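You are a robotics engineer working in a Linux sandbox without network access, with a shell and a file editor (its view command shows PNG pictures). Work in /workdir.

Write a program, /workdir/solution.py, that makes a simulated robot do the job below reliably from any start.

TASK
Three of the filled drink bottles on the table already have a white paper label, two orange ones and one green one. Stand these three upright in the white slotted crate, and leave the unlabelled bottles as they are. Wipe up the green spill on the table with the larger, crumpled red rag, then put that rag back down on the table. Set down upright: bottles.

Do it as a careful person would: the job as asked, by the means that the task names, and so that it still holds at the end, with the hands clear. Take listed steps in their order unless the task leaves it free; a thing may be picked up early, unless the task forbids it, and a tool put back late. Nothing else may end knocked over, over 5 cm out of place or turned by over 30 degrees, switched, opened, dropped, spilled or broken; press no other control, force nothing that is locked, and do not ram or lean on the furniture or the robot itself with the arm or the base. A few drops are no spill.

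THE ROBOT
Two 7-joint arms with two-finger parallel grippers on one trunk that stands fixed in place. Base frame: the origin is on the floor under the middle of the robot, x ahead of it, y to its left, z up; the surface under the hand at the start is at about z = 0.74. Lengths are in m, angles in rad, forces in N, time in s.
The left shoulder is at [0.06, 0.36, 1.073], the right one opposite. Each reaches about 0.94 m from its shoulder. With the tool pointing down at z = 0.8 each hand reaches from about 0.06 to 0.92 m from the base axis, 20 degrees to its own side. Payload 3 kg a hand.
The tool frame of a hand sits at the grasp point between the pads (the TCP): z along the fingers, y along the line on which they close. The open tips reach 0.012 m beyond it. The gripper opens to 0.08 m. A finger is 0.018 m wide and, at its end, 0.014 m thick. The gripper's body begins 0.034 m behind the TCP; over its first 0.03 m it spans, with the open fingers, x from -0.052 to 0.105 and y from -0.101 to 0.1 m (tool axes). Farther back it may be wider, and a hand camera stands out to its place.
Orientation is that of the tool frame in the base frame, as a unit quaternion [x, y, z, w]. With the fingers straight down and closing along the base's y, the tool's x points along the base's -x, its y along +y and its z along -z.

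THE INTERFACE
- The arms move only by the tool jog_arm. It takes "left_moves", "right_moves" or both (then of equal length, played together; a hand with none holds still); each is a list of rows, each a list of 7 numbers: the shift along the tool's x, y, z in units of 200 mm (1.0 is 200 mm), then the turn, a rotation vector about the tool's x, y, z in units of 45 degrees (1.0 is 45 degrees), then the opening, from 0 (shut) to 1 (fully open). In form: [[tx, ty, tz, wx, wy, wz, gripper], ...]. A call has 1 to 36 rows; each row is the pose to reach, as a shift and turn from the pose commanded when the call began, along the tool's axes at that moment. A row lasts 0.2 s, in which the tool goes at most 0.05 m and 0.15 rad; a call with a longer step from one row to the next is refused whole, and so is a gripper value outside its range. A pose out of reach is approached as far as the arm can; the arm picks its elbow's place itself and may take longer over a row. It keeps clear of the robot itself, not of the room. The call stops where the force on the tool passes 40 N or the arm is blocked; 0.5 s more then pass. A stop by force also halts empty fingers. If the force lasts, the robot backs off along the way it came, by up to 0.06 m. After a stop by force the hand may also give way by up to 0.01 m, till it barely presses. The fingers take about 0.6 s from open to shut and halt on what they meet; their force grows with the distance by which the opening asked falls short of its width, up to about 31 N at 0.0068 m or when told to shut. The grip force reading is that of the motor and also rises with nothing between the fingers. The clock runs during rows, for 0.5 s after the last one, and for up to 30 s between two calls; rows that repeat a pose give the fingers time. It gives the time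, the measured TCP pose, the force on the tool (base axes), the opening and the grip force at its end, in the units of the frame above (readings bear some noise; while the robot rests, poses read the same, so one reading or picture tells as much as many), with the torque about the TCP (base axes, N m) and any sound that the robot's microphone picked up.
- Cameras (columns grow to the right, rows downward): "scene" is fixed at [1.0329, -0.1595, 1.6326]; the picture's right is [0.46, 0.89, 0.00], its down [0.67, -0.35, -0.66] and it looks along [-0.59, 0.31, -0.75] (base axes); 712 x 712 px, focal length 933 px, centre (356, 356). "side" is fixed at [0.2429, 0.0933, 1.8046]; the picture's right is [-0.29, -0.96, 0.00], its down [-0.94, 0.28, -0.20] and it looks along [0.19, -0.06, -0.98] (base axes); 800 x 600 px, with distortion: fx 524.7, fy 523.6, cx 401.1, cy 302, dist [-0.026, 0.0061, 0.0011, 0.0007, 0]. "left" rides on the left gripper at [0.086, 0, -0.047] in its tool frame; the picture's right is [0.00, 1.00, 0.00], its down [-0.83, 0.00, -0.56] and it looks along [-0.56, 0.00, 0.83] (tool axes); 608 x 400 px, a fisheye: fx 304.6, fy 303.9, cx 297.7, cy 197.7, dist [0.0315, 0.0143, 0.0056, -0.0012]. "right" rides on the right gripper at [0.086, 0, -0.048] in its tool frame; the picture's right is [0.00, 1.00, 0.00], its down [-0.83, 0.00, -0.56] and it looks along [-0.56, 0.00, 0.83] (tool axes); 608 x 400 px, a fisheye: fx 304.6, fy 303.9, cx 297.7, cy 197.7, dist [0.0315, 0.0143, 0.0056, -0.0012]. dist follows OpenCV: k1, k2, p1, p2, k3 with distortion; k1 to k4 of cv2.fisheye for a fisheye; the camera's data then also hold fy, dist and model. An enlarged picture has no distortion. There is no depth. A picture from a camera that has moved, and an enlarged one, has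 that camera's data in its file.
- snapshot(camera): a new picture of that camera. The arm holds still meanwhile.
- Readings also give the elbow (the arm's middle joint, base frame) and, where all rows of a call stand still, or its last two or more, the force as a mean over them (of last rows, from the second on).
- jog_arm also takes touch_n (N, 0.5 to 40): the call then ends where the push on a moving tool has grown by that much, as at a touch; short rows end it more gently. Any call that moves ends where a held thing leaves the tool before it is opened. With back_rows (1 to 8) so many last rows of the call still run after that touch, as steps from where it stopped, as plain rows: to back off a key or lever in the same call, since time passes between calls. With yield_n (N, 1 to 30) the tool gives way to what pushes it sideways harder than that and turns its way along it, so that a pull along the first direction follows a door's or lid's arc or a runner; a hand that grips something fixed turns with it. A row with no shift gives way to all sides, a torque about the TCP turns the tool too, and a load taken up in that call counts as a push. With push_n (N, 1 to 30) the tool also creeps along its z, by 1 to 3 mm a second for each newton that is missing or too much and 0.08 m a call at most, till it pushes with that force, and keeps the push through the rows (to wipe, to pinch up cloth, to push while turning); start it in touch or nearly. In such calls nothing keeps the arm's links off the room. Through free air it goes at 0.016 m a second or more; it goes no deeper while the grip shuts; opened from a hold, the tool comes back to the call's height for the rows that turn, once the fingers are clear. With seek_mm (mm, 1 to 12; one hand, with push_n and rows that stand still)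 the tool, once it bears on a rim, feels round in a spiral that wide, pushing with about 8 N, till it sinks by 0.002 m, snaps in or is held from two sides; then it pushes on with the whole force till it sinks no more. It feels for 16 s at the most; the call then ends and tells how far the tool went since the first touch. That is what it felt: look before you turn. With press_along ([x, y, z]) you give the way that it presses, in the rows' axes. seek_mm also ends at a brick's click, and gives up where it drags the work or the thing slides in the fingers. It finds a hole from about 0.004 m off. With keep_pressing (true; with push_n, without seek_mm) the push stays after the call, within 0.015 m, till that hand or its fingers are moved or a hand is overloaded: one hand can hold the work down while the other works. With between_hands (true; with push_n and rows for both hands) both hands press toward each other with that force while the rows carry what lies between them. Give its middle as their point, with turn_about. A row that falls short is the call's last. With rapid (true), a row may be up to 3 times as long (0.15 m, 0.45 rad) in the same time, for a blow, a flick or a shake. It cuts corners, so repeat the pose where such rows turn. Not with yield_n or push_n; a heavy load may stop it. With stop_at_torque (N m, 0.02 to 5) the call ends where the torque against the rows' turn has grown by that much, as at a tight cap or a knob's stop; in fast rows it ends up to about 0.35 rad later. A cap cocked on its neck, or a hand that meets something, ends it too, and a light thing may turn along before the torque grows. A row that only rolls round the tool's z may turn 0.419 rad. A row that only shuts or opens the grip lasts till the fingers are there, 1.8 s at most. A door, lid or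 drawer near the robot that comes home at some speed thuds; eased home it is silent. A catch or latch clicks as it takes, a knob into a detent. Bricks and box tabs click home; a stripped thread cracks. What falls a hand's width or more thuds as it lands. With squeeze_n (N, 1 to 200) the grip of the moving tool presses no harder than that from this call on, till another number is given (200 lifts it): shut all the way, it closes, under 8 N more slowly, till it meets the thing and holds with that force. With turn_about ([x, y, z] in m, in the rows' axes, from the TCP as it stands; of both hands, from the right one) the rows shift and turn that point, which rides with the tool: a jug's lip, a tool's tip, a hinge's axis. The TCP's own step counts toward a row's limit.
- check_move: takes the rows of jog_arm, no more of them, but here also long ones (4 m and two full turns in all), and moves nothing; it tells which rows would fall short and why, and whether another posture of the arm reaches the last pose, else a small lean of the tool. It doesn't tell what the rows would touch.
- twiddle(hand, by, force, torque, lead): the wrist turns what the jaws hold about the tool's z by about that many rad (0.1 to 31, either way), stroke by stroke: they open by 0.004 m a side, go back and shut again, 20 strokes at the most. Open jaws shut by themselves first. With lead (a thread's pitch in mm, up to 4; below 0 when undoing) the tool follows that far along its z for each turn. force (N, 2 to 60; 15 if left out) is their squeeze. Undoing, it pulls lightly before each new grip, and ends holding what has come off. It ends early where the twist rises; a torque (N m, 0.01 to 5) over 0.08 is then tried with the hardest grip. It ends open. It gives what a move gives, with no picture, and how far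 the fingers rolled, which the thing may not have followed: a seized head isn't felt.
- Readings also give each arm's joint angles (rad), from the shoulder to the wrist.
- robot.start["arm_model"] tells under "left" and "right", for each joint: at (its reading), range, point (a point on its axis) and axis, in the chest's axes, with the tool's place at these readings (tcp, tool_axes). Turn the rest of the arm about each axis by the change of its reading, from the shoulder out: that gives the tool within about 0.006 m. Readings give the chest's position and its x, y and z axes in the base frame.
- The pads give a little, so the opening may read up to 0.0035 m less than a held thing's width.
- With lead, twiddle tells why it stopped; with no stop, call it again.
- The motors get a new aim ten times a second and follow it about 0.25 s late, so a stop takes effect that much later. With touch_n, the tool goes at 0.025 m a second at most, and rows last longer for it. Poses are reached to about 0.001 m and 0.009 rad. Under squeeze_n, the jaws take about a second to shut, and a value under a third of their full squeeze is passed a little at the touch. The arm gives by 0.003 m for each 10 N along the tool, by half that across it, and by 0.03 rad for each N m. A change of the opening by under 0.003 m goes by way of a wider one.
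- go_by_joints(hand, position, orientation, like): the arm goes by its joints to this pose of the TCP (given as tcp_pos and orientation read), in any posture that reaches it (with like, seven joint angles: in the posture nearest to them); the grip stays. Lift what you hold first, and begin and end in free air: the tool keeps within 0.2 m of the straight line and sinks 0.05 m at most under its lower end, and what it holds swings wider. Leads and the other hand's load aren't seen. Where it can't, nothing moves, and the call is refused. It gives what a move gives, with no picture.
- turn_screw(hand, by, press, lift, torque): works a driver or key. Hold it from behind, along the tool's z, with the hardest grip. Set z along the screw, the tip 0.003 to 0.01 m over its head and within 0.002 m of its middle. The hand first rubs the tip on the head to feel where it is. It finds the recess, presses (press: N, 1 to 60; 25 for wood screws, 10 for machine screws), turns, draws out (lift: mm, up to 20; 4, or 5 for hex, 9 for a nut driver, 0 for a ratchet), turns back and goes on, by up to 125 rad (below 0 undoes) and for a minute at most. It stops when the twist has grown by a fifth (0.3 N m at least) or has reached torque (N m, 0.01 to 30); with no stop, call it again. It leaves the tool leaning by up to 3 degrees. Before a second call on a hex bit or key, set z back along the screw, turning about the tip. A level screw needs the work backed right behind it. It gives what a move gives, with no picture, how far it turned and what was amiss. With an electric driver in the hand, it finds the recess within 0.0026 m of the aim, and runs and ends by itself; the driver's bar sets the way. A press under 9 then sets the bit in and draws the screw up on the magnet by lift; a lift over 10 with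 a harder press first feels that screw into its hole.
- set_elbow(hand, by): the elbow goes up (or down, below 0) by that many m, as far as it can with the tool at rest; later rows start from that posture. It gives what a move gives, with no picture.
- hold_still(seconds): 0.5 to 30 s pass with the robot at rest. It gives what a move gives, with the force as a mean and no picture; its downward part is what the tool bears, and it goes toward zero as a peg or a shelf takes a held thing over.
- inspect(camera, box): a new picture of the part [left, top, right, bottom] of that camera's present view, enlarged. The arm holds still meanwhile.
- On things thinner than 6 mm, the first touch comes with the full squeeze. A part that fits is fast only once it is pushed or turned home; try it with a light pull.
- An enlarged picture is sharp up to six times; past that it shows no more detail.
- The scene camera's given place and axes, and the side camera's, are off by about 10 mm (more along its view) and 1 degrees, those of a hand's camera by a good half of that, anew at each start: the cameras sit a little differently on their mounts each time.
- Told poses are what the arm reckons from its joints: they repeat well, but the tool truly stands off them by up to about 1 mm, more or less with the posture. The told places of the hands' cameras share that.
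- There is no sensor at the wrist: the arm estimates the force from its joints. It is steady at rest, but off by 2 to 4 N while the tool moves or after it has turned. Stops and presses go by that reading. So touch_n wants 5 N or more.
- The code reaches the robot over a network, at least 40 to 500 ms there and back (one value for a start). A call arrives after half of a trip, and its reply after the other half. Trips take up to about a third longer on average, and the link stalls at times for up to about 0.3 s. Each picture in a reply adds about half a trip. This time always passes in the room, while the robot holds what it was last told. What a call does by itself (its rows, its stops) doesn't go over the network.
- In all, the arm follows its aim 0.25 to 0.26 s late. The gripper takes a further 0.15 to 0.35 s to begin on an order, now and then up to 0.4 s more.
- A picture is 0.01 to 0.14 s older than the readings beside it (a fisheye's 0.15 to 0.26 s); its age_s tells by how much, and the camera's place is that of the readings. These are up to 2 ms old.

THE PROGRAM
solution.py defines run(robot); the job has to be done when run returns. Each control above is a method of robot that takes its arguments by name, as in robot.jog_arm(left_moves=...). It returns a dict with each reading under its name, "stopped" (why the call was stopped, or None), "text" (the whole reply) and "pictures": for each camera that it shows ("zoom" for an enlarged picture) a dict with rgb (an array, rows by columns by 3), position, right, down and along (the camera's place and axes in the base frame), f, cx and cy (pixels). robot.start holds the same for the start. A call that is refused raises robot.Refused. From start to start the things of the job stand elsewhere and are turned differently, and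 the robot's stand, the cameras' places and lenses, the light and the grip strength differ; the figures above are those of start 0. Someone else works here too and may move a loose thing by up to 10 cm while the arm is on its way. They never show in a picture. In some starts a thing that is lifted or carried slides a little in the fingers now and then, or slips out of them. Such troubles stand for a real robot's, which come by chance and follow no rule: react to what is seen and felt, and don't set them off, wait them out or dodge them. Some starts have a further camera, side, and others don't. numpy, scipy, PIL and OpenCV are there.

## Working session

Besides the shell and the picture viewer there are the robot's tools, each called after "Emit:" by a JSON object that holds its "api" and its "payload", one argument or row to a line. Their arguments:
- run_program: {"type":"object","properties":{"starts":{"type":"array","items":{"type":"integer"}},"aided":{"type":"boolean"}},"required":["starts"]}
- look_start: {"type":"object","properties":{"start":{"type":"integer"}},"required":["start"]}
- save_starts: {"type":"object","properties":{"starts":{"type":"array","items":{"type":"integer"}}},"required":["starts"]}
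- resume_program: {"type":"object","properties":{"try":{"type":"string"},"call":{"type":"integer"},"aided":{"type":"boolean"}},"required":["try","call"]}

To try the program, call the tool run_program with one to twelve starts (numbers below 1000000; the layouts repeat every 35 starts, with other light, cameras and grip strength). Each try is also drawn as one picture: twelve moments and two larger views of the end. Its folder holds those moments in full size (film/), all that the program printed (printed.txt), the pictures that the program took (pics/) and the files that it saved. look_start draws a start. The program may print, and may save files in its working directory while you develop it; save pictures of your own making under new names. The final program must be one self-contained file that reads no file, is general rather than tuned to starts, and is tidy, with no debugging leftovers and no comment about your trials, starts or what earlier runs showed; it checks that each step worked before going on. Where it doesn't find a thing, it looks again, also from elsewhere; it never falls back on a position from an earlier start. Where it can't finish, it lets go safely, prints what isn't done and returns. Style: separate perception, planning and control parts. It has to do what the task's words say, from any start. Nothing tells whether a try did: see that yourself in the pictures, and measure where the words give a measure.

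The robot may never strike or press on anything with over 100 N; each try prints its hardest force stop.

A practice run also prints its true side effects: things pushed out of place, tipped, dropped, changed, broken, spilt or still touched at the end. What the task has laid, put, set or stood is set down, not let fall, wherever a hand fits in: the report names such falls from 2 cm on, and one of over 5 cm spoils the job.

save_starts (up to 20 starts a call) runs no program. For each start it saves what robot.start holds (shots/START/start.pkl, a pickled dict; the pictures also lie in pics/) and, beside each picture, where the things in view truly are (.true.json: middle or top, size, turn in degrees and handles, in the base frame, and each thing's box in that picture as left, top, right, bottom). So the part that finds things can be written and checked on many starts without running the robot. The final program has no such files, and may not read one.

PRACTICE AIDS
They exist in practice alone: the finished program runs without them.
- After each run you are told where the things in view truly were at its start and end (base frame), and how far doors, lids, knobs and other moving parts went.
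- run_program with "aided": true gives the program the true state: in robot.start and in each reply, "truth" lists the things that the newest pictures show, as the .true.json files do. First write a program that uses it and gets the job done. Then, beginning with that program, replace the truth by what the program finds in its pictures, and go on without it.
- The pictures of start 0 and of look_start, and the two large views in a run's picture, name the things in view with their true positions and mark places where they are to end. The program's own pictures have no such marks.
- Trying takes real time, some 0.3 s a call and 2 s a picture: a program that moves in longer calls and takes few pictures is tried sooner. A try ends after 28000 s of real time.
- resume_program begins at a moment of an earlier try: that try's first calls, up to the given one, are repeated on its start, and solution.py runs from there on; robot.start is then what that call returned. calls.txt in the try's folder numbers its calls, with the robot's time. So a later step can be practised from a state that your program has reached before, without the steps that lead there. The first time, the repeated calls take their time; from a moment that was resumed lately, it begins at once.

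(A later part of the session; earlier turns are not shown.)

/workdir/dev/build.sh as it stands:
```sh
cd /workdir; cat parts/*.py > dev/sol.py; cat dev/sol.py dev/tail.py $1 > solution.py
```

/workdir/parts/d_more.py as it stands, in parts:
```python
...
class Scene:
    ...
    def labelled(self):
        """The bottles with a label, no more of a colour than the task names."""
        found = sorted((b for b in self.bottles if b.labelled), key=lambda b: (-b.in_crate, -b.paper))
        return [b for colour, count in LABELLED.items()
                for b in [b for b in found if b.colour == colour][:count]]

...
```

```bash
cd /workdir && sed -i 's/(-b.in_crate, -b.paper)/(not b.in_crate, -b.paper)/' parts/d_more.py && sh dev/build.sh && time python3 dev/t_plan.py; cat dev/t_cal.py dev/data.py dev/mont.py
```

```text
5 4.0 [-7.  3.] 26 lab 2 susp [(1, 0.632), (0, 0.028), (0, 0.003), (0, 0.003), (0, 0.003)]
    ['left p0 y3>2 e0.9 t0.3/0.2 nv231', 'left p0 y-3>2 e1.7 t0.3/0.2 nv92', 'right p20 y214>210 e1.4 t0.1/0.1 nv50']
    rag [ 0.011 -0.028] [111.   0.] wipes 20 88.0 place [-0.275 -0.025] 123.0 t 0.4 0.0 0.3
7 3.6 [1. 2.] 26 lab 1 susp [(1, 0.107), (1, 0.107), (0, 0.016), (0, 0.011), (0, 0.009)]
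    ['left p0 y3>5 e2.0 t0.5/0.2 nv124', 'left p0 y-4>-10 e1.7 t0.5/0.2 nv175', 'right p0 y5>9 e2.4 t0.3/0.2 nv101']
    rag [ 0.01  -0.028] [110.   0.] wipes 6 208.0 place [-0.225 -0.025] 109.0 t 0.5 0.0 0.3
13 3.3 [ 6. -4.] 24 lab 1 susp [(1, 0.229), (1, 0.119), (0, 0.018), (0, 0.014), (0, 0.011)]
    ['left p30 y2>4 e1.2 t0.3/0.2 nv80', 'left p0 y-1>-3 e2.1 t0.4/0.2 nv160', 'left p0 y-50>-54 e3.1 t0.5/0.1 nv114']
    rag [ 0.01  -0.028] [109.   0.] wipes 6 27.0 place [-0.05 -0.05] 121.0 t 0.3 0.0 0.3
29 3.3 [-4. -4.] 27 lab 2 susp [(1, 0.589), (0, 0.032), (0, 0.005), (0, 0.005), (0, 0.003)]
    ['left p0 y4>12 e5.2 t0.3/0.2 nv176', 'left p10 y-7>-6 e3.3 t0.3/0.2 nv133', 'right p30 y203>217 e4.8 t0.1/0.1 nv64']
    rag [ 0.01  -0.028] [109.   0.] wipes 20 147.0 place [-0.125  0.2  ] 82.0 t 0.3 0.0 0.3
36 3.2 [ 1. -0.] 27 lab 1 susp [(1, 0.249), (1, 0.097), (0, 0.009), (0, 0.006), (0, 0.006)]
    ['left p0 y-1>-4 e1.4 t0.5/0.1 nv133', 'left p0 y-6>-11 e1.6 t0.4/0.2 nv173', 'right p0 y-5>-6 e0.9 t0.4/0.1 nv72']
    rag [ 0.01  -0.028] [109.   0.] wipes 6 27.0 place [-0.075 -0.025] 95.0 t 0.3 0.0 0.3
38 3.6 [-3. -0.] 27 lab 1 susp [(1, 0.086), (1, 0.395), (0, 0.006), (0, 0.006), (0, 0.005)]
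    ['left p0 y2>9 e2.0 t0.5/0.2 nv159', 'left p10 y2>9 e3.1 t0.4/0.2 nv72', 'left p0 y-0>-5 e0.5 t0.4/0.2 nv121']
    rag [ 0.01  -0.028] [110.   0.] wipes 20 35.0 place [-0.125  0.2  ] 118.0 t 0.3 0.0 0.2
45 3.5 [2. 5.] 26 lab 2 susp [(1, 0.395), (0, 0.006), (0, 0.005), (0, 0.005), (0, 0.004)]
    ['left p0 y1>3 e0.3 t0.3/0.1 nv69', 'left p0 y-4>-6 e1.0 t0.3/0.2 nv114', 'right p20 y173>200 e2.4 t0.2/0.2 nv69']
    rag [ 0.009 -0.029] [108.   0.] wipes 20 111.0 place [-0.05  -0.025] 118.0 t 0.3 0.0 0.3
46 3.5 [-3. -0.] 28 lab 2 susp [(1, 0.393), (0, 0.01), (0, 0.006), (0, 0.006), (0, 0.002)]
    ['left p0 y-7>-4 e2.3 t0.4/0.1 nv125', 'left p0 y-7>-10 e3.9 t0.5/0.2 nv154', 'right p-12 y40>39 e5.3 t0.4/0.1 nv69']
    rag [ 0.01  -0.028] [109.   0.] wipes 4 27.0 place [-0.15   0.175] 116.0 t 0.3 0.0 0.3
49 3.3 [-3.  1.] 26 lab 0 susp [(1, 0.253), (1, 0.253), (1, 0.086), (0, 0.006), (0, 0.006)]
    ['left p0 y-4>-5 e1.1 t0.3/0.2 nv166', 'left p0 y-7>-1 e3.9 t0.4/0.2 nv93', 'left p0 y1>1 e3.3 t0.4/0.1 nv86']
    rag [ 0.01  -0.028] [110.   0.] wipes 20 56.0 place [-0.075 -0.025] 104.0 t 0.3 0.0 0.3
51 3.2 [-9.  1.] 27 lab 1 susp [(1, 0.027), (1, 0.027), (0, 0.013), (0, 0.01), (0, 0.009)]
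    ['left p0 y11>13 e3.3 t0.4/0.1 nv87', 'left p0 y-4>1 e3.1 t0.3/0.2 nv116', 'right p-12 y19>17 e3.8 t0.1/0.1 nv45']
    rag [ 0.011 -0.028] [111.   0.] wipes 20 104.0 place [-0.05  -0.025] 114.0 t 0.3 0.0 0.3
53 3.4 [-2. -1.] 28 lab 0 susp [(1, 0.12), (1, 0.12), (1, 0.096), (0, 0.009), (0, 0.009)]
    ['left p0 y-5>-7 e4.1 t0.4/0.2 nv74', 'left p0 y1>5 e2.8 t0.5/0.2 nv153', 'right p0 y42>39 e3.3 t0.5/0.2 nv112']
    rag [ 0.01  -0.028] [109.   0.] wipes 4 27.0 place [-0.05  -0.025] 183.0 t 0.3 0.0 0.2
61 3.7 [ 5. -5.] 28 lab 1 susp [(1, 0.345), (1, 0.06), (0, 0.009), (0, 0.007), (0, 0.005)]
    ['left p0 y-4>-4 e2.6 t0.4/0.2 nv157', 'left p0 y-7>-4 e3.5 t0.4/0.2 nv119', 'right p20 y202>214 e5.0 t0.1/0.1 nv13']
    rag [ 0.01  -0.028] [109.   0.] wipes 20 171.0 place [-0.075 -0.025] 89.0 t 0.3 0.1 0.3
65 3.6 [8. 1.] 26 lab 0 susp [(1, 0.286), (1, 0.105), (1, 0.379), (0, 0.024), (0, 0.009)]
    ['left p0 y-4>-3 e3.7 t0.4/0.2 nv183', 'left p0 y3>10 e1.6 t0.3/0.2 nv115', 'left p-12 y-71>-78 e1.8 t0.2/0.1 nv16']
    rag [ 0.009 -0.029] [108.   0.] wipes 20 -63.0 place [-0.05  -0.025] 122.0 t 0.3 0.0 0.3
68 3.7 [-7. -3.] 28 lab 1 susp [(1, 0.4), (1, 0.098), (0, 0.012), (0, 0.008), (0, 0.007)]
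    ['left p0 y-1>-4 e5.5 t0.4/0.2 nv116', 'left p0 y-3>1 e4.9 t0.5/0.2 nv192', 'right p0 y2>0 e3.1 t0.3/0.1 nv49']
    rag [ 0.01  -0.028] [110.   0.] wipes 8 188.0 place [-0.05  -0.025] 111.0 t 0.4 0.0 0.3
import sys,cv2,numpy as np,time
sys.path.insert(0,'dev')
import sol
from sol import *
from data import runs
def shot(c,p,st): return Shot(p,np.array(st[c+'_tcp_pos']),Rotation.from_quat(st[c+'_orientation']).as_matrix(),st[c+'_opening'])
def load(S,tags=None):
    M={h:calibrate_mount([shot(c,p,st) for tag,c,p,st,tr in S if c==h and tag in('start','near','far')]) for h in HANDS}
    return [(tag,c,View(shot(c,p,st),M[c]),st,tr) for tag,c,p,st,tr in S if c in HANDS and (tags is None or tag in tags)]
if __name__=='__main__':
  DATA=list(runs())
  def ev(pad,tags,verbose=False):
    sol.OPEN_PADS[:]=[[pad[0],-pad[1],pad[2]],[pad[0],pad[1],pad[2]]]
    E={}
    for s,S in DATA:
        for tag,c,v,st,tr in load(S,tags):
            for t in tr:
                if t['name']!='labelled bottle': continue
                xy=np.array(t['centre'][:2]); fl=t['foot_top_z'][0]
                if tag=='hover' and length(xy-st[c+'_tcp_pos'][:2])>.02: continue
                if not v.sample(lifted(xy+.025*heading(np.arange(8.)[None]),fl+.15))[1].all(): continue
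                f=fit_cap(v,xy+[.003,-.003],fl)
                A=Rotation.from_quat(st[c+'_orientation']).as_matrix(); ey=A[:2,1]; ex=np.array([-ey[1],ey[0]])
                E.setdefault(tag,[]).append([np.nan]*2 if f is None else [(f-xy)@ex*1e3,(f-xy)@ey*1e3])
    for k,e in E.items():
        e=np.array(e); print(pad,k,len(e),'fail',np.isnan(e[:,0]).sum(),'mean',np.nanmean(e,0).round(2),'sd',np.nanstd(e,0).round(2),'max',np.nanmax(abs(e),0).round(1))
  for pad in ([0,.0435,0],[0,.0445,0.002],[0.001,.0455,0.003]):
    ev(pad,('hover','near','far','placed'))
    d=[]
    for s,S in DATA:
        for h in HANDS:
            sh=[shot(c,p,st) for tag,c,p,st,tr in S if c==h and tag in('start','near','far')]
            d.append(calibrate_mount(sh)[1]-sh[0].camera_axes@(sh[0].tcp-sh[0].picture['position']))
    print('shift',np.mean(d,0).round(4),np.std(d,0).round(4))
import pickle,glob,re
def runs(pat='runs/00[56]_start*'):
    for d in sorted(glob.glob(pat),key=lambda d:(int(d.split('start')[1]),d)):
        yield int(d.split('start')[1]), pickle.load(open(d+'/shots.pkl','rb'))
import cv2, numpy as np, sys
def mont(ims, cols, w=None, labels=None):
    out=[]
    for i,im in enumerate(ims):
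        if w: im=cv2.resize(im,(w,int(im.shape[0]*w/im.shape[1])),interpolation=cv2.INTER_AREA if w<im.shape[1] else cv2.INTER_CUBIC)
        im=im.copy()
        if labels: cv2.putText(im,str(labels[i]),(4,16),0,0.55,(0,0,0),3); cv2.putText(im,str(labels[i]),(4,16),0,0.55,(0,255,255),1)
        out.append(im)
    H=max(i.shape[0] for i in out); W=max(i.shape[1] for i in out)
    rows=(len(out)+cols-1)//cols
    M=np.zeros((rows*H,cols*W,3),np.uint8)
    for i,im in enumerate(out):
        M[i//cols*H:i//cols*H+im.shape[0], i%cols*W:i%cols*W+im.shape[1]]=im
    return M
if __name__=='__main__':
    o,cols,w=sys.argv[1],int(sys.argv[2]),int(sys.argv[3])
    fs=sys.argv[4:]
    cv2.imwrite(o,mont([cv2.imread(f) for f in fs],cols,w,[f[-28:] for f in fs]))
real	1m38.944s
user	1m35.636s
sys	0m1.942s
```

View /workdir/out/m1.png

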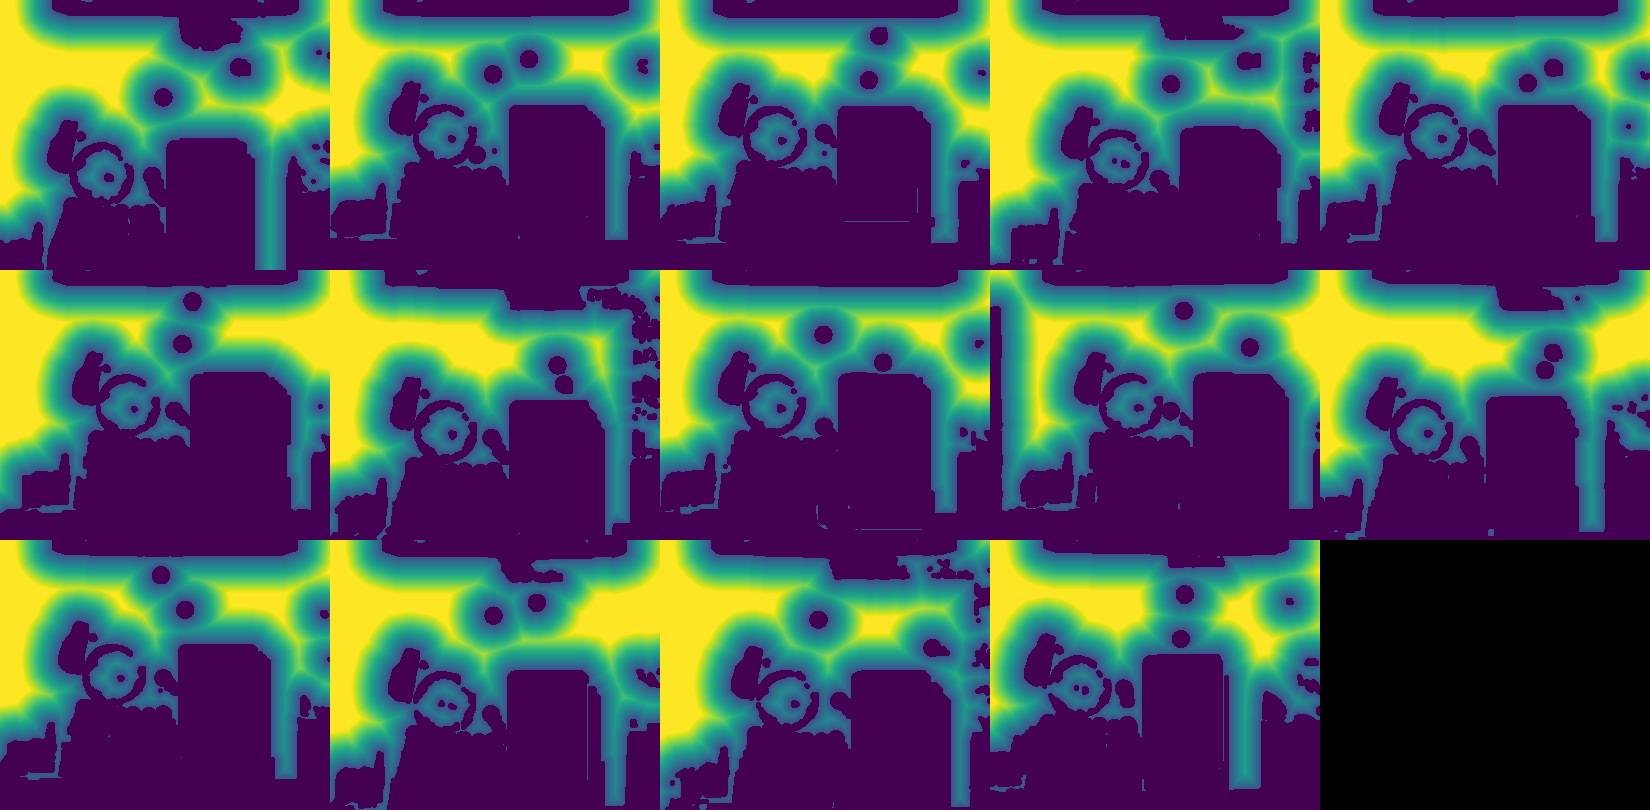

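Emit:
{"api": "run_program", "payload": {
  "starts": [70,75,77,81]
}}

```text
start 70: the program ran to its end; ended at 157 s after 94 calls; force stops 0; side effects: none; picture: runs/007_start70/film.png
truly, at the start (base frame, m): labelled bottle middle [0.291, 0.057, 0.817], turned 49.0 degrees; white crate top [0.766, 0.221, 0.745], turned -90.0 degrees; labelled bottle middle [0.386, 0.227, 0.817], turned 102.0 degrees; labelled bottle middle [0.689, -0.014, 0.817], turned 177.0 degrees; large rag middle [0.528, -0.01, 0.751], its own corners [[0.488, 0.087, 0.74], [0.545, -0.105, 0.74], [0.597, -0.085, 0.74], [0.542, 0.089, 0.74]], 43% lying open; white work table top [0.637, -0.084, 0.74], turned -90.0 degrees; bottle cap middle [0.787, -0.266, 0.888], turned 98.0 degrees; bottle cap middle [0.799, -0.316, 0.888], turned -54.0 degrees; bottle cap middle [0.81, -0.219, 0.888], turned 159.0 degrees; bottle cap middle [0.827, -0.169, 0.888], turned -17.0 degrees; bottle cap middle [0.849, -0.294, 0.888], turned -151.0 degrees; drink bottle middle [0.787, -0.266, 0.817], turned 98.0 degrees; paper label middle [0.656, -0.27, 0.75], its own corners [[0.63, -0.258, 0.747], [0.643, -0.294, 0.757], [0.681, -0.282, 0.755], [0.668, -0.245, 0.744]], 100% lying open; paper label middle [0.646, -0.257, 0.749], its own corners [[0.674, -0.254, 0.749], [0.643, -0.23, 0.743], [0.618, -0.26, 0.749], [0.649, -0.285, 0.755]], 100% lying open; glue tip middle [0.654, -0.205, 0.756], slid to 0.0 (shut -0.005, open 0.01); paper label middle [0.681, -0.264, 0.75], its own corners [[0.709, -0.268, 0.754], [0.686, -0.237, 0.744], [0.654, -0.261, 0.746], [0.677, -0.291, 0.757]], 100% lying open
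truly, at the end (base frame, m): labelled bottle middle [0.622, 0.146, 0.822], turned 51.0 degrees; white crate top [0.766, 0.221, 0.745], turned -90.0 degrees; labelled bottle middle [0.599, 0.259, 0.822], turned 98.0 degrees; labelled bottle middle [0.717, 0.145, 0.822], turned 175.0 degrees; large rag middle [0.454, -0.054, 0.755], its own corners [[0.518, -0.023, 0.74], [0.378, 0.05, 0.741], [0.393, -0.132, 0.74], [0.5, -0.066, 0.74]], 40% lying open; white work table top [0.637, -0.084, 0.74], turned -90.0 degrees; bottle cap middle [0.717, 0.145, 0.893], turned 175.0 degrees; bottle cap middle [0.622, 0.146, 0.893], turned 51.0 degrees; bottle cap middle [0.599, 0.259, 0.893], turned 98.0 degrees; bottle cap middle [0.81, -0.219, 0.888], turned 159.0 degrees; bottle cap middle [0.787, -0.266, 0.888], turned 98.0 degrees; bottle cap middle [0.827, -0.169, 0.888], turned -17.0 degrees; bottle cap middle [0.823, -0.118, 0.888], turned -51.0 degrees; bottle cap middle [0.799, -0.316, 0.888], turned -54.0 degrees; bottle cap middle [0.866, -0.235, 0.888], turned -129.0 degrees; bottle cap middle [0.878, -0.174, 0.888], turned -129.0 degrees
truly, parts that move: glue tip slides from -5 (shut) to 10 (open) mm: 0 at the start, 0 to 0 on the way, 0 at the end

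start 75: the program ran to its end; ended at 173 s after 97 calls; force stops 0; side effects: none; picture: runs/007_start75/film.png
truly, at the start (base frame, m): labelled bottle middle [0.507, -0.049, 0.817], turned -37.0 degrees; white crate top [0.916, 0.122, 0.745], turned -90.0 degrees; labelled bottle middle [0.389, 0.253, 0.817], turned -87.0 degrees; labelled bottle middle [0.821, -0.095, 0.817], turned -89.0 degrees; large rag middle [0.678, -0.11, 0.751], its own corners [[0.638, -0.013, 0.74], [0.695, -0.205, 0.74], [0.747, -0.185, 0.74], [0.692, -0.011, 0.74]], 43% lying open; white work table top [0.788, -0.183, 0.74], turned -90.0 degrees; bottle cap middle [0.507, -0.049, 0.888], turned -36.0 degrees; bottle cap middle [0.389, 0.253, 0.888], turned -87.0 degrees; slotted crate middle [0.916, 0.122, 0.812], turned -90.0 degrees; bottle cap middle [0.821, -0.095, 0.888], turned -89.0 degrees; glue cap middle [0.661, -0.371, 0.753], turned -56.0 degrees; paper label middle [0.726, -0.275, 0.75], its own corners [[0.705, -0.292, 0.756], [0.71, -0.252, 0.756], [0.748, -0.257, 0.746], [0.743, -0.297, 0.745]], 100% lying open; paper label middle [0.74, -0.251, 0.751], its own corners [[0.716, -0.241, 0.761], [0.752, -0.226, 0.752], [0.766, -0.262, 0.746], [0.728, -0.277, 0.749]], 100% lying open; paper label middle [0.742, -0.241, 0.751], its own corners [[0.757, -0.265, 0.745], [0.765, -0.226, 0.748], [0.728, -0.219, 0.762], [0.718, -0.257, 0.753]], 100% lying open; paper label middle [0.737, -0.306, 0.748], its own corners [[0.716, -0.288, 0.753], [0.72, -0.328, 0.753], [0.759, -0.323, 0.746], [0.754, -0.284, 0.743]], 100% lying open; paper label middle [0.745, -0.318, 0.748], its own corners [[0.721, -0.304, 0.751], [0.731, -0.342, 0.753], [0.769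, -0.333, 0.746], [0.759, -0.294, 0.745]], 100% lying open
truly, at the end (base frame, m): labelled bottle middle [0.776, 0.197, 0.822], turned -37.0 degrees; white crate top [0.916, 0.121, 0.745], turned -90.0 degrees; labelled bottle middle [0.776, 0.124, 0.822], turned 138.0 degrees; labelled bottle middle [0.772, 0.047, 0.822], turned -94.0 degrees; large rag middle [0.627, -0.113, 0.751], its own corners [[0.591, -0.116, 0.74], [0.62, -0.218, 0.742], [0.654, -0.159, 0.742], [0.696, -0.061, 0.741]], 46% lying open; white work table top [0.788, -0.183, 0.74], turned -90.0 degrees; bottle cap middle [0.776, 0.197, 0.893], turned -37.0 degrees; bottle cap middle [0.776, 0.124, 0.893], turned 138.0 degrees; bottle cap middle [0.772, 0.047, 0.893], turned -94.0 degrees; bottle cap middle [0.973, -0.218, 0.888], turned -51.0 degrees; bottle cap middle [0.979, -0.155, 0.888], turned 80.0 degrees; bottle cap middle [0.969, -0.1, 0.888], turned 25.0 degrees; bottle cap middle [0.977, -0.269, 0.888], turned -17.0 degrees; bottle cap middle [0.96, -0.319, 0.888], turned 159.0 degrees; bottle cap middle [0.937, -0.366, 0.888], turned 98.0 degrees

start 77: the program ran to its end; ended at 194 s after 106 calls; force stops 0; side effects: none; picture: runs/007_start77/film.png
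truly, at the start (base frame, m): labelled bottle middle [0.357, 0.093, 0.817], turned -162.0 degrees; white crate top [0.766, 0.171, 0.745], turned -90.0 degrees; labelled bottle middle [0.417, -0.051, 0.817], turned -77.0 degrees; labelled bottle middle [0.74, -0.114, 0.817], turned -94.0 degrees; large rag middle [0.528, -0.06, 0.751], its own corners [[0.488, 0.037, 0.74], [0.545, -0.155, 0.74], [0.597, -0.135, 0.74], [0.542, 0.039, 0.74]], 43% lying open; white work table top [0.637, -0.134, 0.74], turned -90.0 degrees; bottle cap middle [0.357, 0.093, 0.888], turned -162.0 degrees; bottle cap middle [0.417, -0.051, 0.888], turned -77.0 degrees; glue cap middle [0.511, -0.321, 0.753], turned -57.0 degrees; paper label middle [0.576, -0.225, 0.75], its own corners [[0.555, -0.242, 0.756], [0.56, -0.203, 0.756], [0.598, -0.207, 0.746], [0.593, -0.247, 0.745]], 100% lying open; paper label middle [0.587, -0.256, 0.748], its own corners [[0.566, -0.238, 0.753], [0.57, -0.278, 0.753], [0.609, -0.274, 0.746], [0.604, -0.234, 0.743]], 100% lying open; paper label middle [0.595, -0.269, 0.748], its own corners [[0.571, -0.254, 0.751], [0.581, -0.293, 0.753], [0.619, -0.283, 0.746], [0.609, -0.244, 0.745]], 100% lying open; paper label middle [0.603, -0.282, 0.749], its own corners [[0.615, -0.257, 0.746], [0.578, -0.269, 0.752], [0.592, -0.306, 0.757], [0.628, -0.295, 0.746]], 100% lying open; paper label middle [0.606, -0.287, 0.748], its own corners [[0.633, -0.294, 0.744], [0.612, -0.26, 0.743], [0.579, -0.281, 0.751], [0.601, -0.315, 0.753]], 100% lying open; paper label middle [0.59, -0.202, 0.751], its own corners [[0.566, -0.191, 0.761], [0.602, -0.176, 0.752], [0.616, -0.213, 0.746], [0.578, -0.227, 0.749]], 100% lying open; small rag middle [0.555, -0.393, 0.742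], its own corners [[0.452, -0.397, 0.74], [0.474, -0.393, 0.743], [0.639, -0.437, 0.744], [0.62, -0.465, 0.74]], 69% lying open
truly, at the end (base frame, m): labelled bottle middle [0.718, 0.17, 0.822], turned -166.0 degrees; white crate top [0.766, 0.171, 0.745], turned -90.0 degrees; labelled bottle middle [0.612, 0.217, 0.822], turned -73.0 degrees; labelled bottle middle [0.625, 0.094, 0.822], turned -90.0 degrees; large rag middle [0.467, -0.089, 0.754], its own corners [[0.518, -0.069, 0.74], [0.372, -0.017, 0.74], [0.419, -0.1, 0.741], [0.505, -0.155, 0.74]], 35% lying open; white work table top [0.637, -0.134, 0.74], turned -90.0 degrees; bottle cap middle [0.718, 0.17, 0.893], turned -166.0 degrees; bottle cap middle [0.612, 0.217, 0.893], turned -73.0 degrees; bottle cap middle [0.625, 0.094, 0.893], turned -90.0 degrees; bottle cap middle [0.823, -0.168, 0.888], turned -51.0 degrees; bottle cap middle [0.827, -0.219, 0.888], turned -17.0 degrees; bottle cap middle [0.81, -0.269, 0.888], turned 159.0 degrees; bottle cap middle [0.829, -0.105, 0.888], turned 80.0 degrees; bottle cap middle [0.787, -0.316, 0.888], turned 98.0 degrees; bottle cap middle [0.819, -0.051, 0.888], turned 25.0 degrees; bottle cap middle [0.877, -0.173, 0.888], turned 35.0 degrees

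start 81: the program ran to its end; ended at 174 s after 93 calls; force stops 0; side effects: none; picture: runs/007_start81/film.png
truly, at the start (base frame, m): labelled bottle middle [0.489, 0.193, 0.817], turned 14.0 degrees; white crate top [0.766, 0.171, 0.745], turned -90.0 degrees; labelled bottle middle [0.379, -0.045, 0.817], turned -115.0 degrees; labelled bottle middle [0.744, -0.041, 0.817], turned -89.0 degrees; large rag middle [0.528, -0.06, 0.751], its own corners [[0.488, 0.037, 0.74], [0.545, -0.155, 0.74], [0.597, -0.135, 0.74], [0.542, 0.039, 0.74]], 43% lying open; white work table top [0.637, -0.134, 0.74], turned -90.0 degrees; bottle cap middle [0.489, 0.193, 0.888], turned 14.0 degrees; slotted crate middle [0.766, 0.171, 0.812], turned -90.0 degrees; bottle cap middle [0.744, -0.041, 0.888], turned -89.0 degrees; bottle cap middle [0.379, -0.045, 0.888], turned -115.0 degrees; bottle cap middle [0.819, -0.051, 0.888], turned 25.0 degrees; paper label middle [0.59, -0.202, 0.751], its own corners [[0.566, -0.191, 0.761], [0.602, -0.176, 0.752], [0.616, -0.213, 0.746], [0.578, -0.227, 0.749]], 100% lying open; paper label middle [0.592, -0.192, 0.751], its own corners [[0.607, -0.215, 0.745], [0.615, -0.176, 0.748], [0.578, -0.17, 0.762], [0.568, -0.207, 0.753]], 100% lying open; paper label middle [0.576, -0.225, 0.75], its own corners [[0.555, -0.242, 0.756], [0.56, -0.203, 0.756], [0.598, -0.207, 0.746], [0.593, -0.247, 0.745]], 100% lying open; bottle cap middle [0.872, -0.035, 0.888], turned -102.0 degrees; paper label middle [0.587, -0.256, 0.748], its own corners [[0.566, -0.238, 0.753], [0.57, -0.278, 0.753], [0.609, -0.274, 0.746], [0.604, -0.234, 0.743]], 100% lying open
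truly, at the end (base frame, m): labelled bottle middle [0.623, 0.211, 0.822], turned 21.0 degrees; white crate top [0.766, 0.171, 0.745], turned -90.0 degrees; labelled bottle middle [0.764, 0.09, 0.822], turned -129.0 degrees; labelled bottle middle [0.621, 0.094, 0.822], turned -90.0 degrees; large rag middle [0.454, -0.112, 0.755], its own corners [[0.507, -0.073, 0.74], [0.372, -0.045, 0.74], [0.429, -0.186, 0.744], [0.449, -0.163, 0.74]], 38% lying open; white work table top [0.637, -0.134, 0.74], turned -90.0 degrees; bottle cap middle [0.623, 0.211, 0.893], turned 21.0 degrees; bottle cap middle [0.764, 0.09, 0.893], turned -129.0 degrees; bottle cap middle [0.621, 0.094, 0.893], turned -90.0 degrees; bottle cap middle [0.823, -0.168, 0.888], turned -51.0 degrees; bottle cap middle [0.827, -0.219, 0.888], turned -17.0 degrees; bottle cap middle [0.81, -0.269, 0.888], turned 159.0 degrees; bottle cap middle [0.829, -0.105, 0.888], turned 80.0 degrees; bottle cap middle [0.787, -0.316, 0.888], turned 98.0 degrees; bottle cap middle [0.819, -0.051, 0.888], turned 25.0 degrees; bottle cap middle [0.877, -0.173, 0.888], turned 35.0 degrees
```

```bash
cd /workdir && cat runs/007_start70/printed.txt | cut -c1-230 | sed 's/  */ /g'; for s in 75 77 81; do echo == $s; grep -v '^#' runs/007_start$s/printed.txt | sed 's/  */ /g'; done
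```

```text
# 1 t 2.4 left 9 [0.6998, 0.1803, 1.2206] y0 p7 F [0.0, -1.1, -1.5] op 0.0801 0.0 
# 1 t 2.4 right 9 [0.6999, -0.1789, 1.2201] y0 p7 F [-2.8, -0.2, 0.0] op 0.0801 0.1 
# 2 snap 0 look_around left
# 3 snap 1 look_around right
# 4 t 5.1 left 5 [0.5516, 0.2606, 1.1801] y-0 p20 F [-0.7, -0.6, -0.8] op 0.0801 0.3 
# 4 t 5.1 right 5 [0.5501, -0.2602, 1.1801] y-0 p20 F [-0.8, 0.7, 1.1] op 0.0801 0.0 
# 5 snap 2 look_around left
# 6 snap 3 look_around right
# 7 t 7.2 left 5 [0.3787, 0.2205, 1.2204] y-0 p22 F [-1.1, -0.1, -0.8] op 0.0801 0.1 
# 7 t 7.2 right 5 [0.3789, -0.2193, 1.2206] y-0 p22 F [-0.9, -0.2, -0.3] op 0.0801 0.1 
# 8 snap 4 look_around left
# 9 snap 5 look_around right
# scene Crate(xy=array([0.7635, 0.222 ]), yaw=np.float64(0.0)) 26 [([0.29, 0.057], 'orange', 6, 0.146), ([0.386, 0.226], 'green', 1, 0.337), ([0.688, -0.013], 'orange', 0, 0.083)]
# examine [0.386 0.226] green 1
# 10 t 14.7 right 6 [0.4212, -0.4204, 1.1495] y0 p1 F [0.6, 1.1, -0.1] op 0.0801 0.0 
# 11 check every row is in reach
# 12 t 17.5 left 10 [0.5364, 0.4349, 0.9649] y9 p40 F [-1.4, -1.5, -0.8] op 0.0801 0.0 
# 13 snap 6 examine left
# examined 9 11
# examine [ 0.688 -0.013] orange 0
# 14 check every row is in reach
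# 15 t 20.8 left 10 [0.6577, 0.1045, 1.0089] y3 p0 F [0.2, -1.0, -0.9] op 0.0801 0.0 
# 16 snap 7 examine left
# examined 5 30
# 17 check every row is in reach
# 18 t 24.0 left 5 [0.6887, -0.0119, 0.9658] y-1 p-0 F [-0.2, -1.3, -0.6] op 0.0551 0.1 
# 19 snap 8 grip_cap left
# 20 t 25.3 left 3 [0.6891, -0.014, 0.9226] y-1 p0 F [-1.0, -0.4, -0.8] op 0.0551 0.0 
# 21 t 27.5 left 8 {'touch_n': 6.0} [0.6896, -0.014, 0.8828] y-1 p0 F [0.2, -0.5, 0.3] op 0.0551 0.0 
# 22 t 28.7 left 1 [0.6896, -0.014, 0.8829] y-1 p0 F [0.4, 0.1, 0.3] op 0.0316 30.8 
# 23 t 31.6 left 10 [0.7156, 0.1441, 1.0704] y-3 p0 F [0.3, -1.3, -2.8] op 0.0316 31.0 
# 24 snap 9 stand_in_crate left
# 25 t 39.9 left 36 {'touch_n': 6.0} [0.717, 0.1448, 0.8916] y-3 p-0 F [0.4, -0.8, -2.7] op 0.0316 30.3 
# 26 t 41.0 left 3 {'touch_n': 6.0} [0.7169, 0.1449, 0.888] y-3 p-0 F [1.4, 0.1, -2.9] op 0.0316 31.1 stopped in row 2 (left hand): the force on the tool changed by as much as was asked; the commanded pose now li 
# 27 t 42.3 left 1 [0.717, 0.1448, 0.8881] y-3 p-0 F [0.6, -0.3, -0.5] op 0.0547 0.0 
# 28 t 43.9 left 5 [0.7165, 0.1451, 0.996] y-3 p-0 F [0.1, 1.2, -1.2] op 0.0547 0.1 
# 29 snap 10 stand_in_crate left
# 30 check every row is in reach
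# 31 t 47.4 left 11 [0.386, 0.2262, 0.9672] y-7 p0 F [-0.3, 1.0, -0.5] op 0.0547 0.0 
# 32 snap 11 grip_cap left
# 33 t 48.8 left 3 [0.387, 0.2267, 0.9227] y-7 p-0 F [-0.5, 0.1, -1.0] op 0.0547 0.0 
# 34 t 51.0 left 8 {'touch_n': 6.0} [0.3867, 0.2265, 0.8827] y-7 p-0 F [0.2, -0.7, 1.2] op 0.0547 0.1 
# 35 t 52.7 left 1 [0.3866, 0.2266, 0.8828] y-7 p-0 F [0.1, -1.1, 0.2] op 0.0321 30.9 
# 36 t 56.3 left 11 [0.6003, 0.2586, 1.07] y-10 p0 F [-0.3, -1.0, -3.0] op 0.0321 31.1 
# 37 snap 12 stand_in_crate left
# 38 t 65.5 left 36 {'touch_n': 6.0} [0.5993, 0.2592, 0.8904] y-10 p0 F [1.5, 1.6, -1.5] op 0.0321 30.5 
# 39 t 66.6 left 3 {'touch_n': 6.0} [0.6, 0.2595, 0.8878] y-11 p0 F [-0.5, -0.3, -4.1] op 0.0321 31.3 stopped in row 2 (left hand): the force on the tool changed by as much as was asked; the commanded pose now li 
# 40 t 67.8 left 1 [0.6001, 0.2595, 0.8879] y-11 p0 F [-0.6, 0.7, -1.2] op 0.0551 0.1 
# 41 t 69.4 left 5 [0.5994, 0.2597, 0.9962] y-11 p0 F [-1.4, -0.2, -1.6] op 0.0551 0.0 
# 42 snap 13 stand_in_crate left
# 43 check every row is in reach
# 44 t 73.2 left 12 [0.2904, 0.0552, 0.9655] y-8 p-0 F [-1.0, -0.1, 0.0] op 0.0551 0.0 
# 45 snap 14 grip_cap left
# 46 t 74.6 left 3 [0.2932, 0.0567, 0.923] y-8 p-0 F [0.1, 0.2, 0.1] op 0.0551 0.0 
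# 47 t 77.0 left 9 {'touch_n': 6.0} [0.2917, 0.0561, 0.8831] y-8 p-0 F [-0.4, 0.5, 0.4] op 0.0551 0.1 
# 48 t 78.7 left 1 [0.2918, 0.0562, 0.8831] y-8 p-0 F [0.3, -0.2, -1.8] op 0.032 30.6 
# 49 t 82.1 left 14 [0.6233, 0.1453, 1.0698] y-6 p-0 F [-0.2, -1.8, -2.8] op 0.032 31.5 
# 50 snap 15 stand_in_crate left
# 51 t 90.5 left 36 {'touch_n': 6.0} [0.623, 0.1451, 0.8908] y-6 p0 F [-2.1, 0.1, -1.2] op 0.032 31.2 
# 52 t 91.6 left 3 {'touch_n': 6.0} [0.6235, 0.145, 0.8882] y-6 p0 F [1.5, 0.0, -2.9] op 0.032 31.4 stopped in row 3 (left hand): the force on the tool changed by as much as was asked; the commanded pose now li 
# 53 t 93.0 left 1 [0.6231, 0.1456, 0.8884] y-6 p0 F [2.3, -0.6, -0.4] op 0.0551 0.0 
# 54 t 94.6 left 5 [0.6223, 0.1455, 0.9969] y-6 p0 F [1.0, 0.9, 0.2] op 0.0551 0.0 
# 55 snap 16 stand_in_crate left
# 56 t 96.0 left 1 [0.6224, 0.1453, 0.997] y-6 p0 F [0.5, 1.7, 0.2] op 0.0801 0.0 
# 57 t 99.2 left 9 [0.3793, 0.2211, 1.2184] y-0 p22 F [1.1, -0.7, -0.5] op 0.0801 0.1 
# 57 t 99.2 right 9 [0.3798, -0.2201, 1.2203] y0 p22 F [-1.2, -1.1, 1.7] op 0.0801 0.1 
# 58 snap 17 look_around left
# 59 snap 18 look_around right
# 60 t 101.8 left 5 [0.5494, 0.2606, 1.1812] y0 p20 F [0.6, 0.7, -0.5] op 0.0801 0.1 
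# 60 t 101.8 right 5 [0.5482, -0.2596, 1.18] y-0 p20 F [0.8, 3.1, 0.5] op 0.0801 0.1 
# 61 snap 19 look_around left
# 62 snap 20 look_around right
# 63 t 104.7 left 5 [0.7004, 0.1791, 1.2189] y-0 p7 F [0.1, 0.0, 0.6] op 0.0801 0.0 
# 63 t 104.7 right 5 [0.7006, -0.1802, 1.2198] y-0 p7 F [-0.2, -0.1, 0.4] op 0.0801 0.1 
# 64 snap 21 look_around left
# 65 snap 22 look_around right
# scene Crate(xy=array([0.7665, 0.222 ]), yaw=np.float64(8.673617379884035e-19)) 26 [([0.623, 0.145], 'orange', 17, 0.193), ([0.719, 0.144], 'orange', 17, 0.125), ([0.599, 0.259], 'green', 17, 0.29)]
# 66 t 110.1 left 10 [0.4195, 0.4198, 1.151] y-0 p0 F [0.9, 0.0, -0.9] op 0.0801 0.1 
# 67 check every row is in reach
# 68 t 114.6 right 19 [0.5335, -0.0407, 0.9105] y110 p-0 F [2.8, -0.2, 0.1] op 0.0801 0.0 
# 69 snap 23 pick_up_rag right
# 70 t 116.3 right 5 [0.5345, -0.0403, 0.7873] y110 p-0 F [4.1, 1.7, -0.1] op 0.0801 0.0 
# 71 t 118.6 right 9 {'touch_n': 6.0} [0.5345, -0.0408, 0.7548] y110 p-0 F [0.2, 0.4, 1.5] op 0.0801 0.1 stopped in row 9 (right hand): the force on the tool changed by as much as was asked; the commanded pose now l 
# 72 t 124.2 right 1 [0.5342, -0.041, 0.7551] y110 p-0 F [-1.1, -1.3, 1.1] op 0.0041 8.6 
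# 73 t 126.2 right 7 [0.5338, -0.0407, 0.9088] y110 p-0 F [-1.1, -2.7, -0.2] op 0.0039 8.2 
# 74 snap 24 expect_rag right
# 75 check every row is in reach
# 76 t 130.3 right 16 [0.3592, -0.2207, 0.7834] y35 p0 F [-3.5, -2.0, 1.4] op 0.0037 7.7 
# 77 t 132.5 right 8 {'touch_n': 6.0} [0.3585, -0.2196, 0.7548] y35 p-0 F [2.1, 0.6, 2.0] op 0.0037 7.7 stopped in row 8 (right hand): the force on the tool changed by as much as was asked; the commanded pose now l 
# 78 t 139.3 right 31 {'push_n': 5.0} [0.3389, -0.0968, 0.7545] y35 p-0 F [2.4, -0.4, 10.4] op 0.0037 7.8 
# 79 t 141.1 right 6 [0.3381, -0.0967, 0.9085] y35 p-0 F [3.9, 0.8, -1.2] op 0.0037 8.4 
# 80 snap 25 expect_rag right
# 81 check every row is in reach
# 82 t 144.1 right 9 [0.4497, -0.0381, 0.7819] y10 p-1 F [-0.6, 0.1, 0.1] op 0.0037 8.2 
# 83 t 146.2 right 8 {'touch_n': 6.0} [0.4491, -0.0376, 0.7558] y10 p-0 F [2.3, -0.4, 1.1] op 0.0037 8.0 stopped in row 7 (right hand): the force on the tool changed by as much as was asked; the commanded pose now l 
# 84 t 147.8 right 1 [0.4482, -0.0376, 0.7558] y10 p-1 F [1.7, 0.6, -0.4] op 0.0796 0.1 
# 85 t 150.4 right 10 [0.4494, -0.0391, 0.9966] y10 p-0 F [1.0, -0.7, -1.1] op 0.0796 0.1 
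# 86 t 152.9 left 9 [0.3797, 0.2197, 1.2199] y-0 p22 F [1.0, -1.0, -1.1] op 0.0801 0.0 
# 86 t 152.9 right 9 [0.3805, -0.2189, 1.2201] y-0 p22 F [0.6, 0.7, -0.6] op 0.0796 0.1 
# 87 snap 26 look_around left
# 88 snap 27 look_around right
# 89 t 154.8 left 5 [0.5507, 0.2612, 1.1805] y0 p20 F [0.6, 0.7, 0.2] op 0.0801 0.1 
# 89 t 154.8 right 5 [0.5499, -0.2598, 1.1794] y-0 p21 F [0.6, 0.8, -0.7] op 0.0796 0.1 
# 90 snap 28 look_around left
# 91 snap 29 look_around right
# 92 t 156.8 left 5 [0.6992, 0.1788, 1.2199] y-0 p7 F [0.6, 0.3, 0.4] op 0.0801 0.0 
# 92 t 156.8 right 5 [0.6993, -0.1801, 1.2199] y0 p7 F [0.1, 1.7, -0.3] op 0.0796 0.0 
# 93 snap 30 look_around left
# 94 snap 31 look_around right
# scene Crate(xy=array([0.7665, 0.222 ]), yaw=np.float64(8.673617379884035e-19)) 26 [([0.624, 0.144], 'orange', 17, 0.193), ([0.72, 0.144], 'orange', 17, 0.124), ([0.6, 0.259], 'green', 17, 0.289)]
The job is done.
 
== 75
The job is done.
 
== 77
The job is done.
 
== 81
The job is done.
 
```

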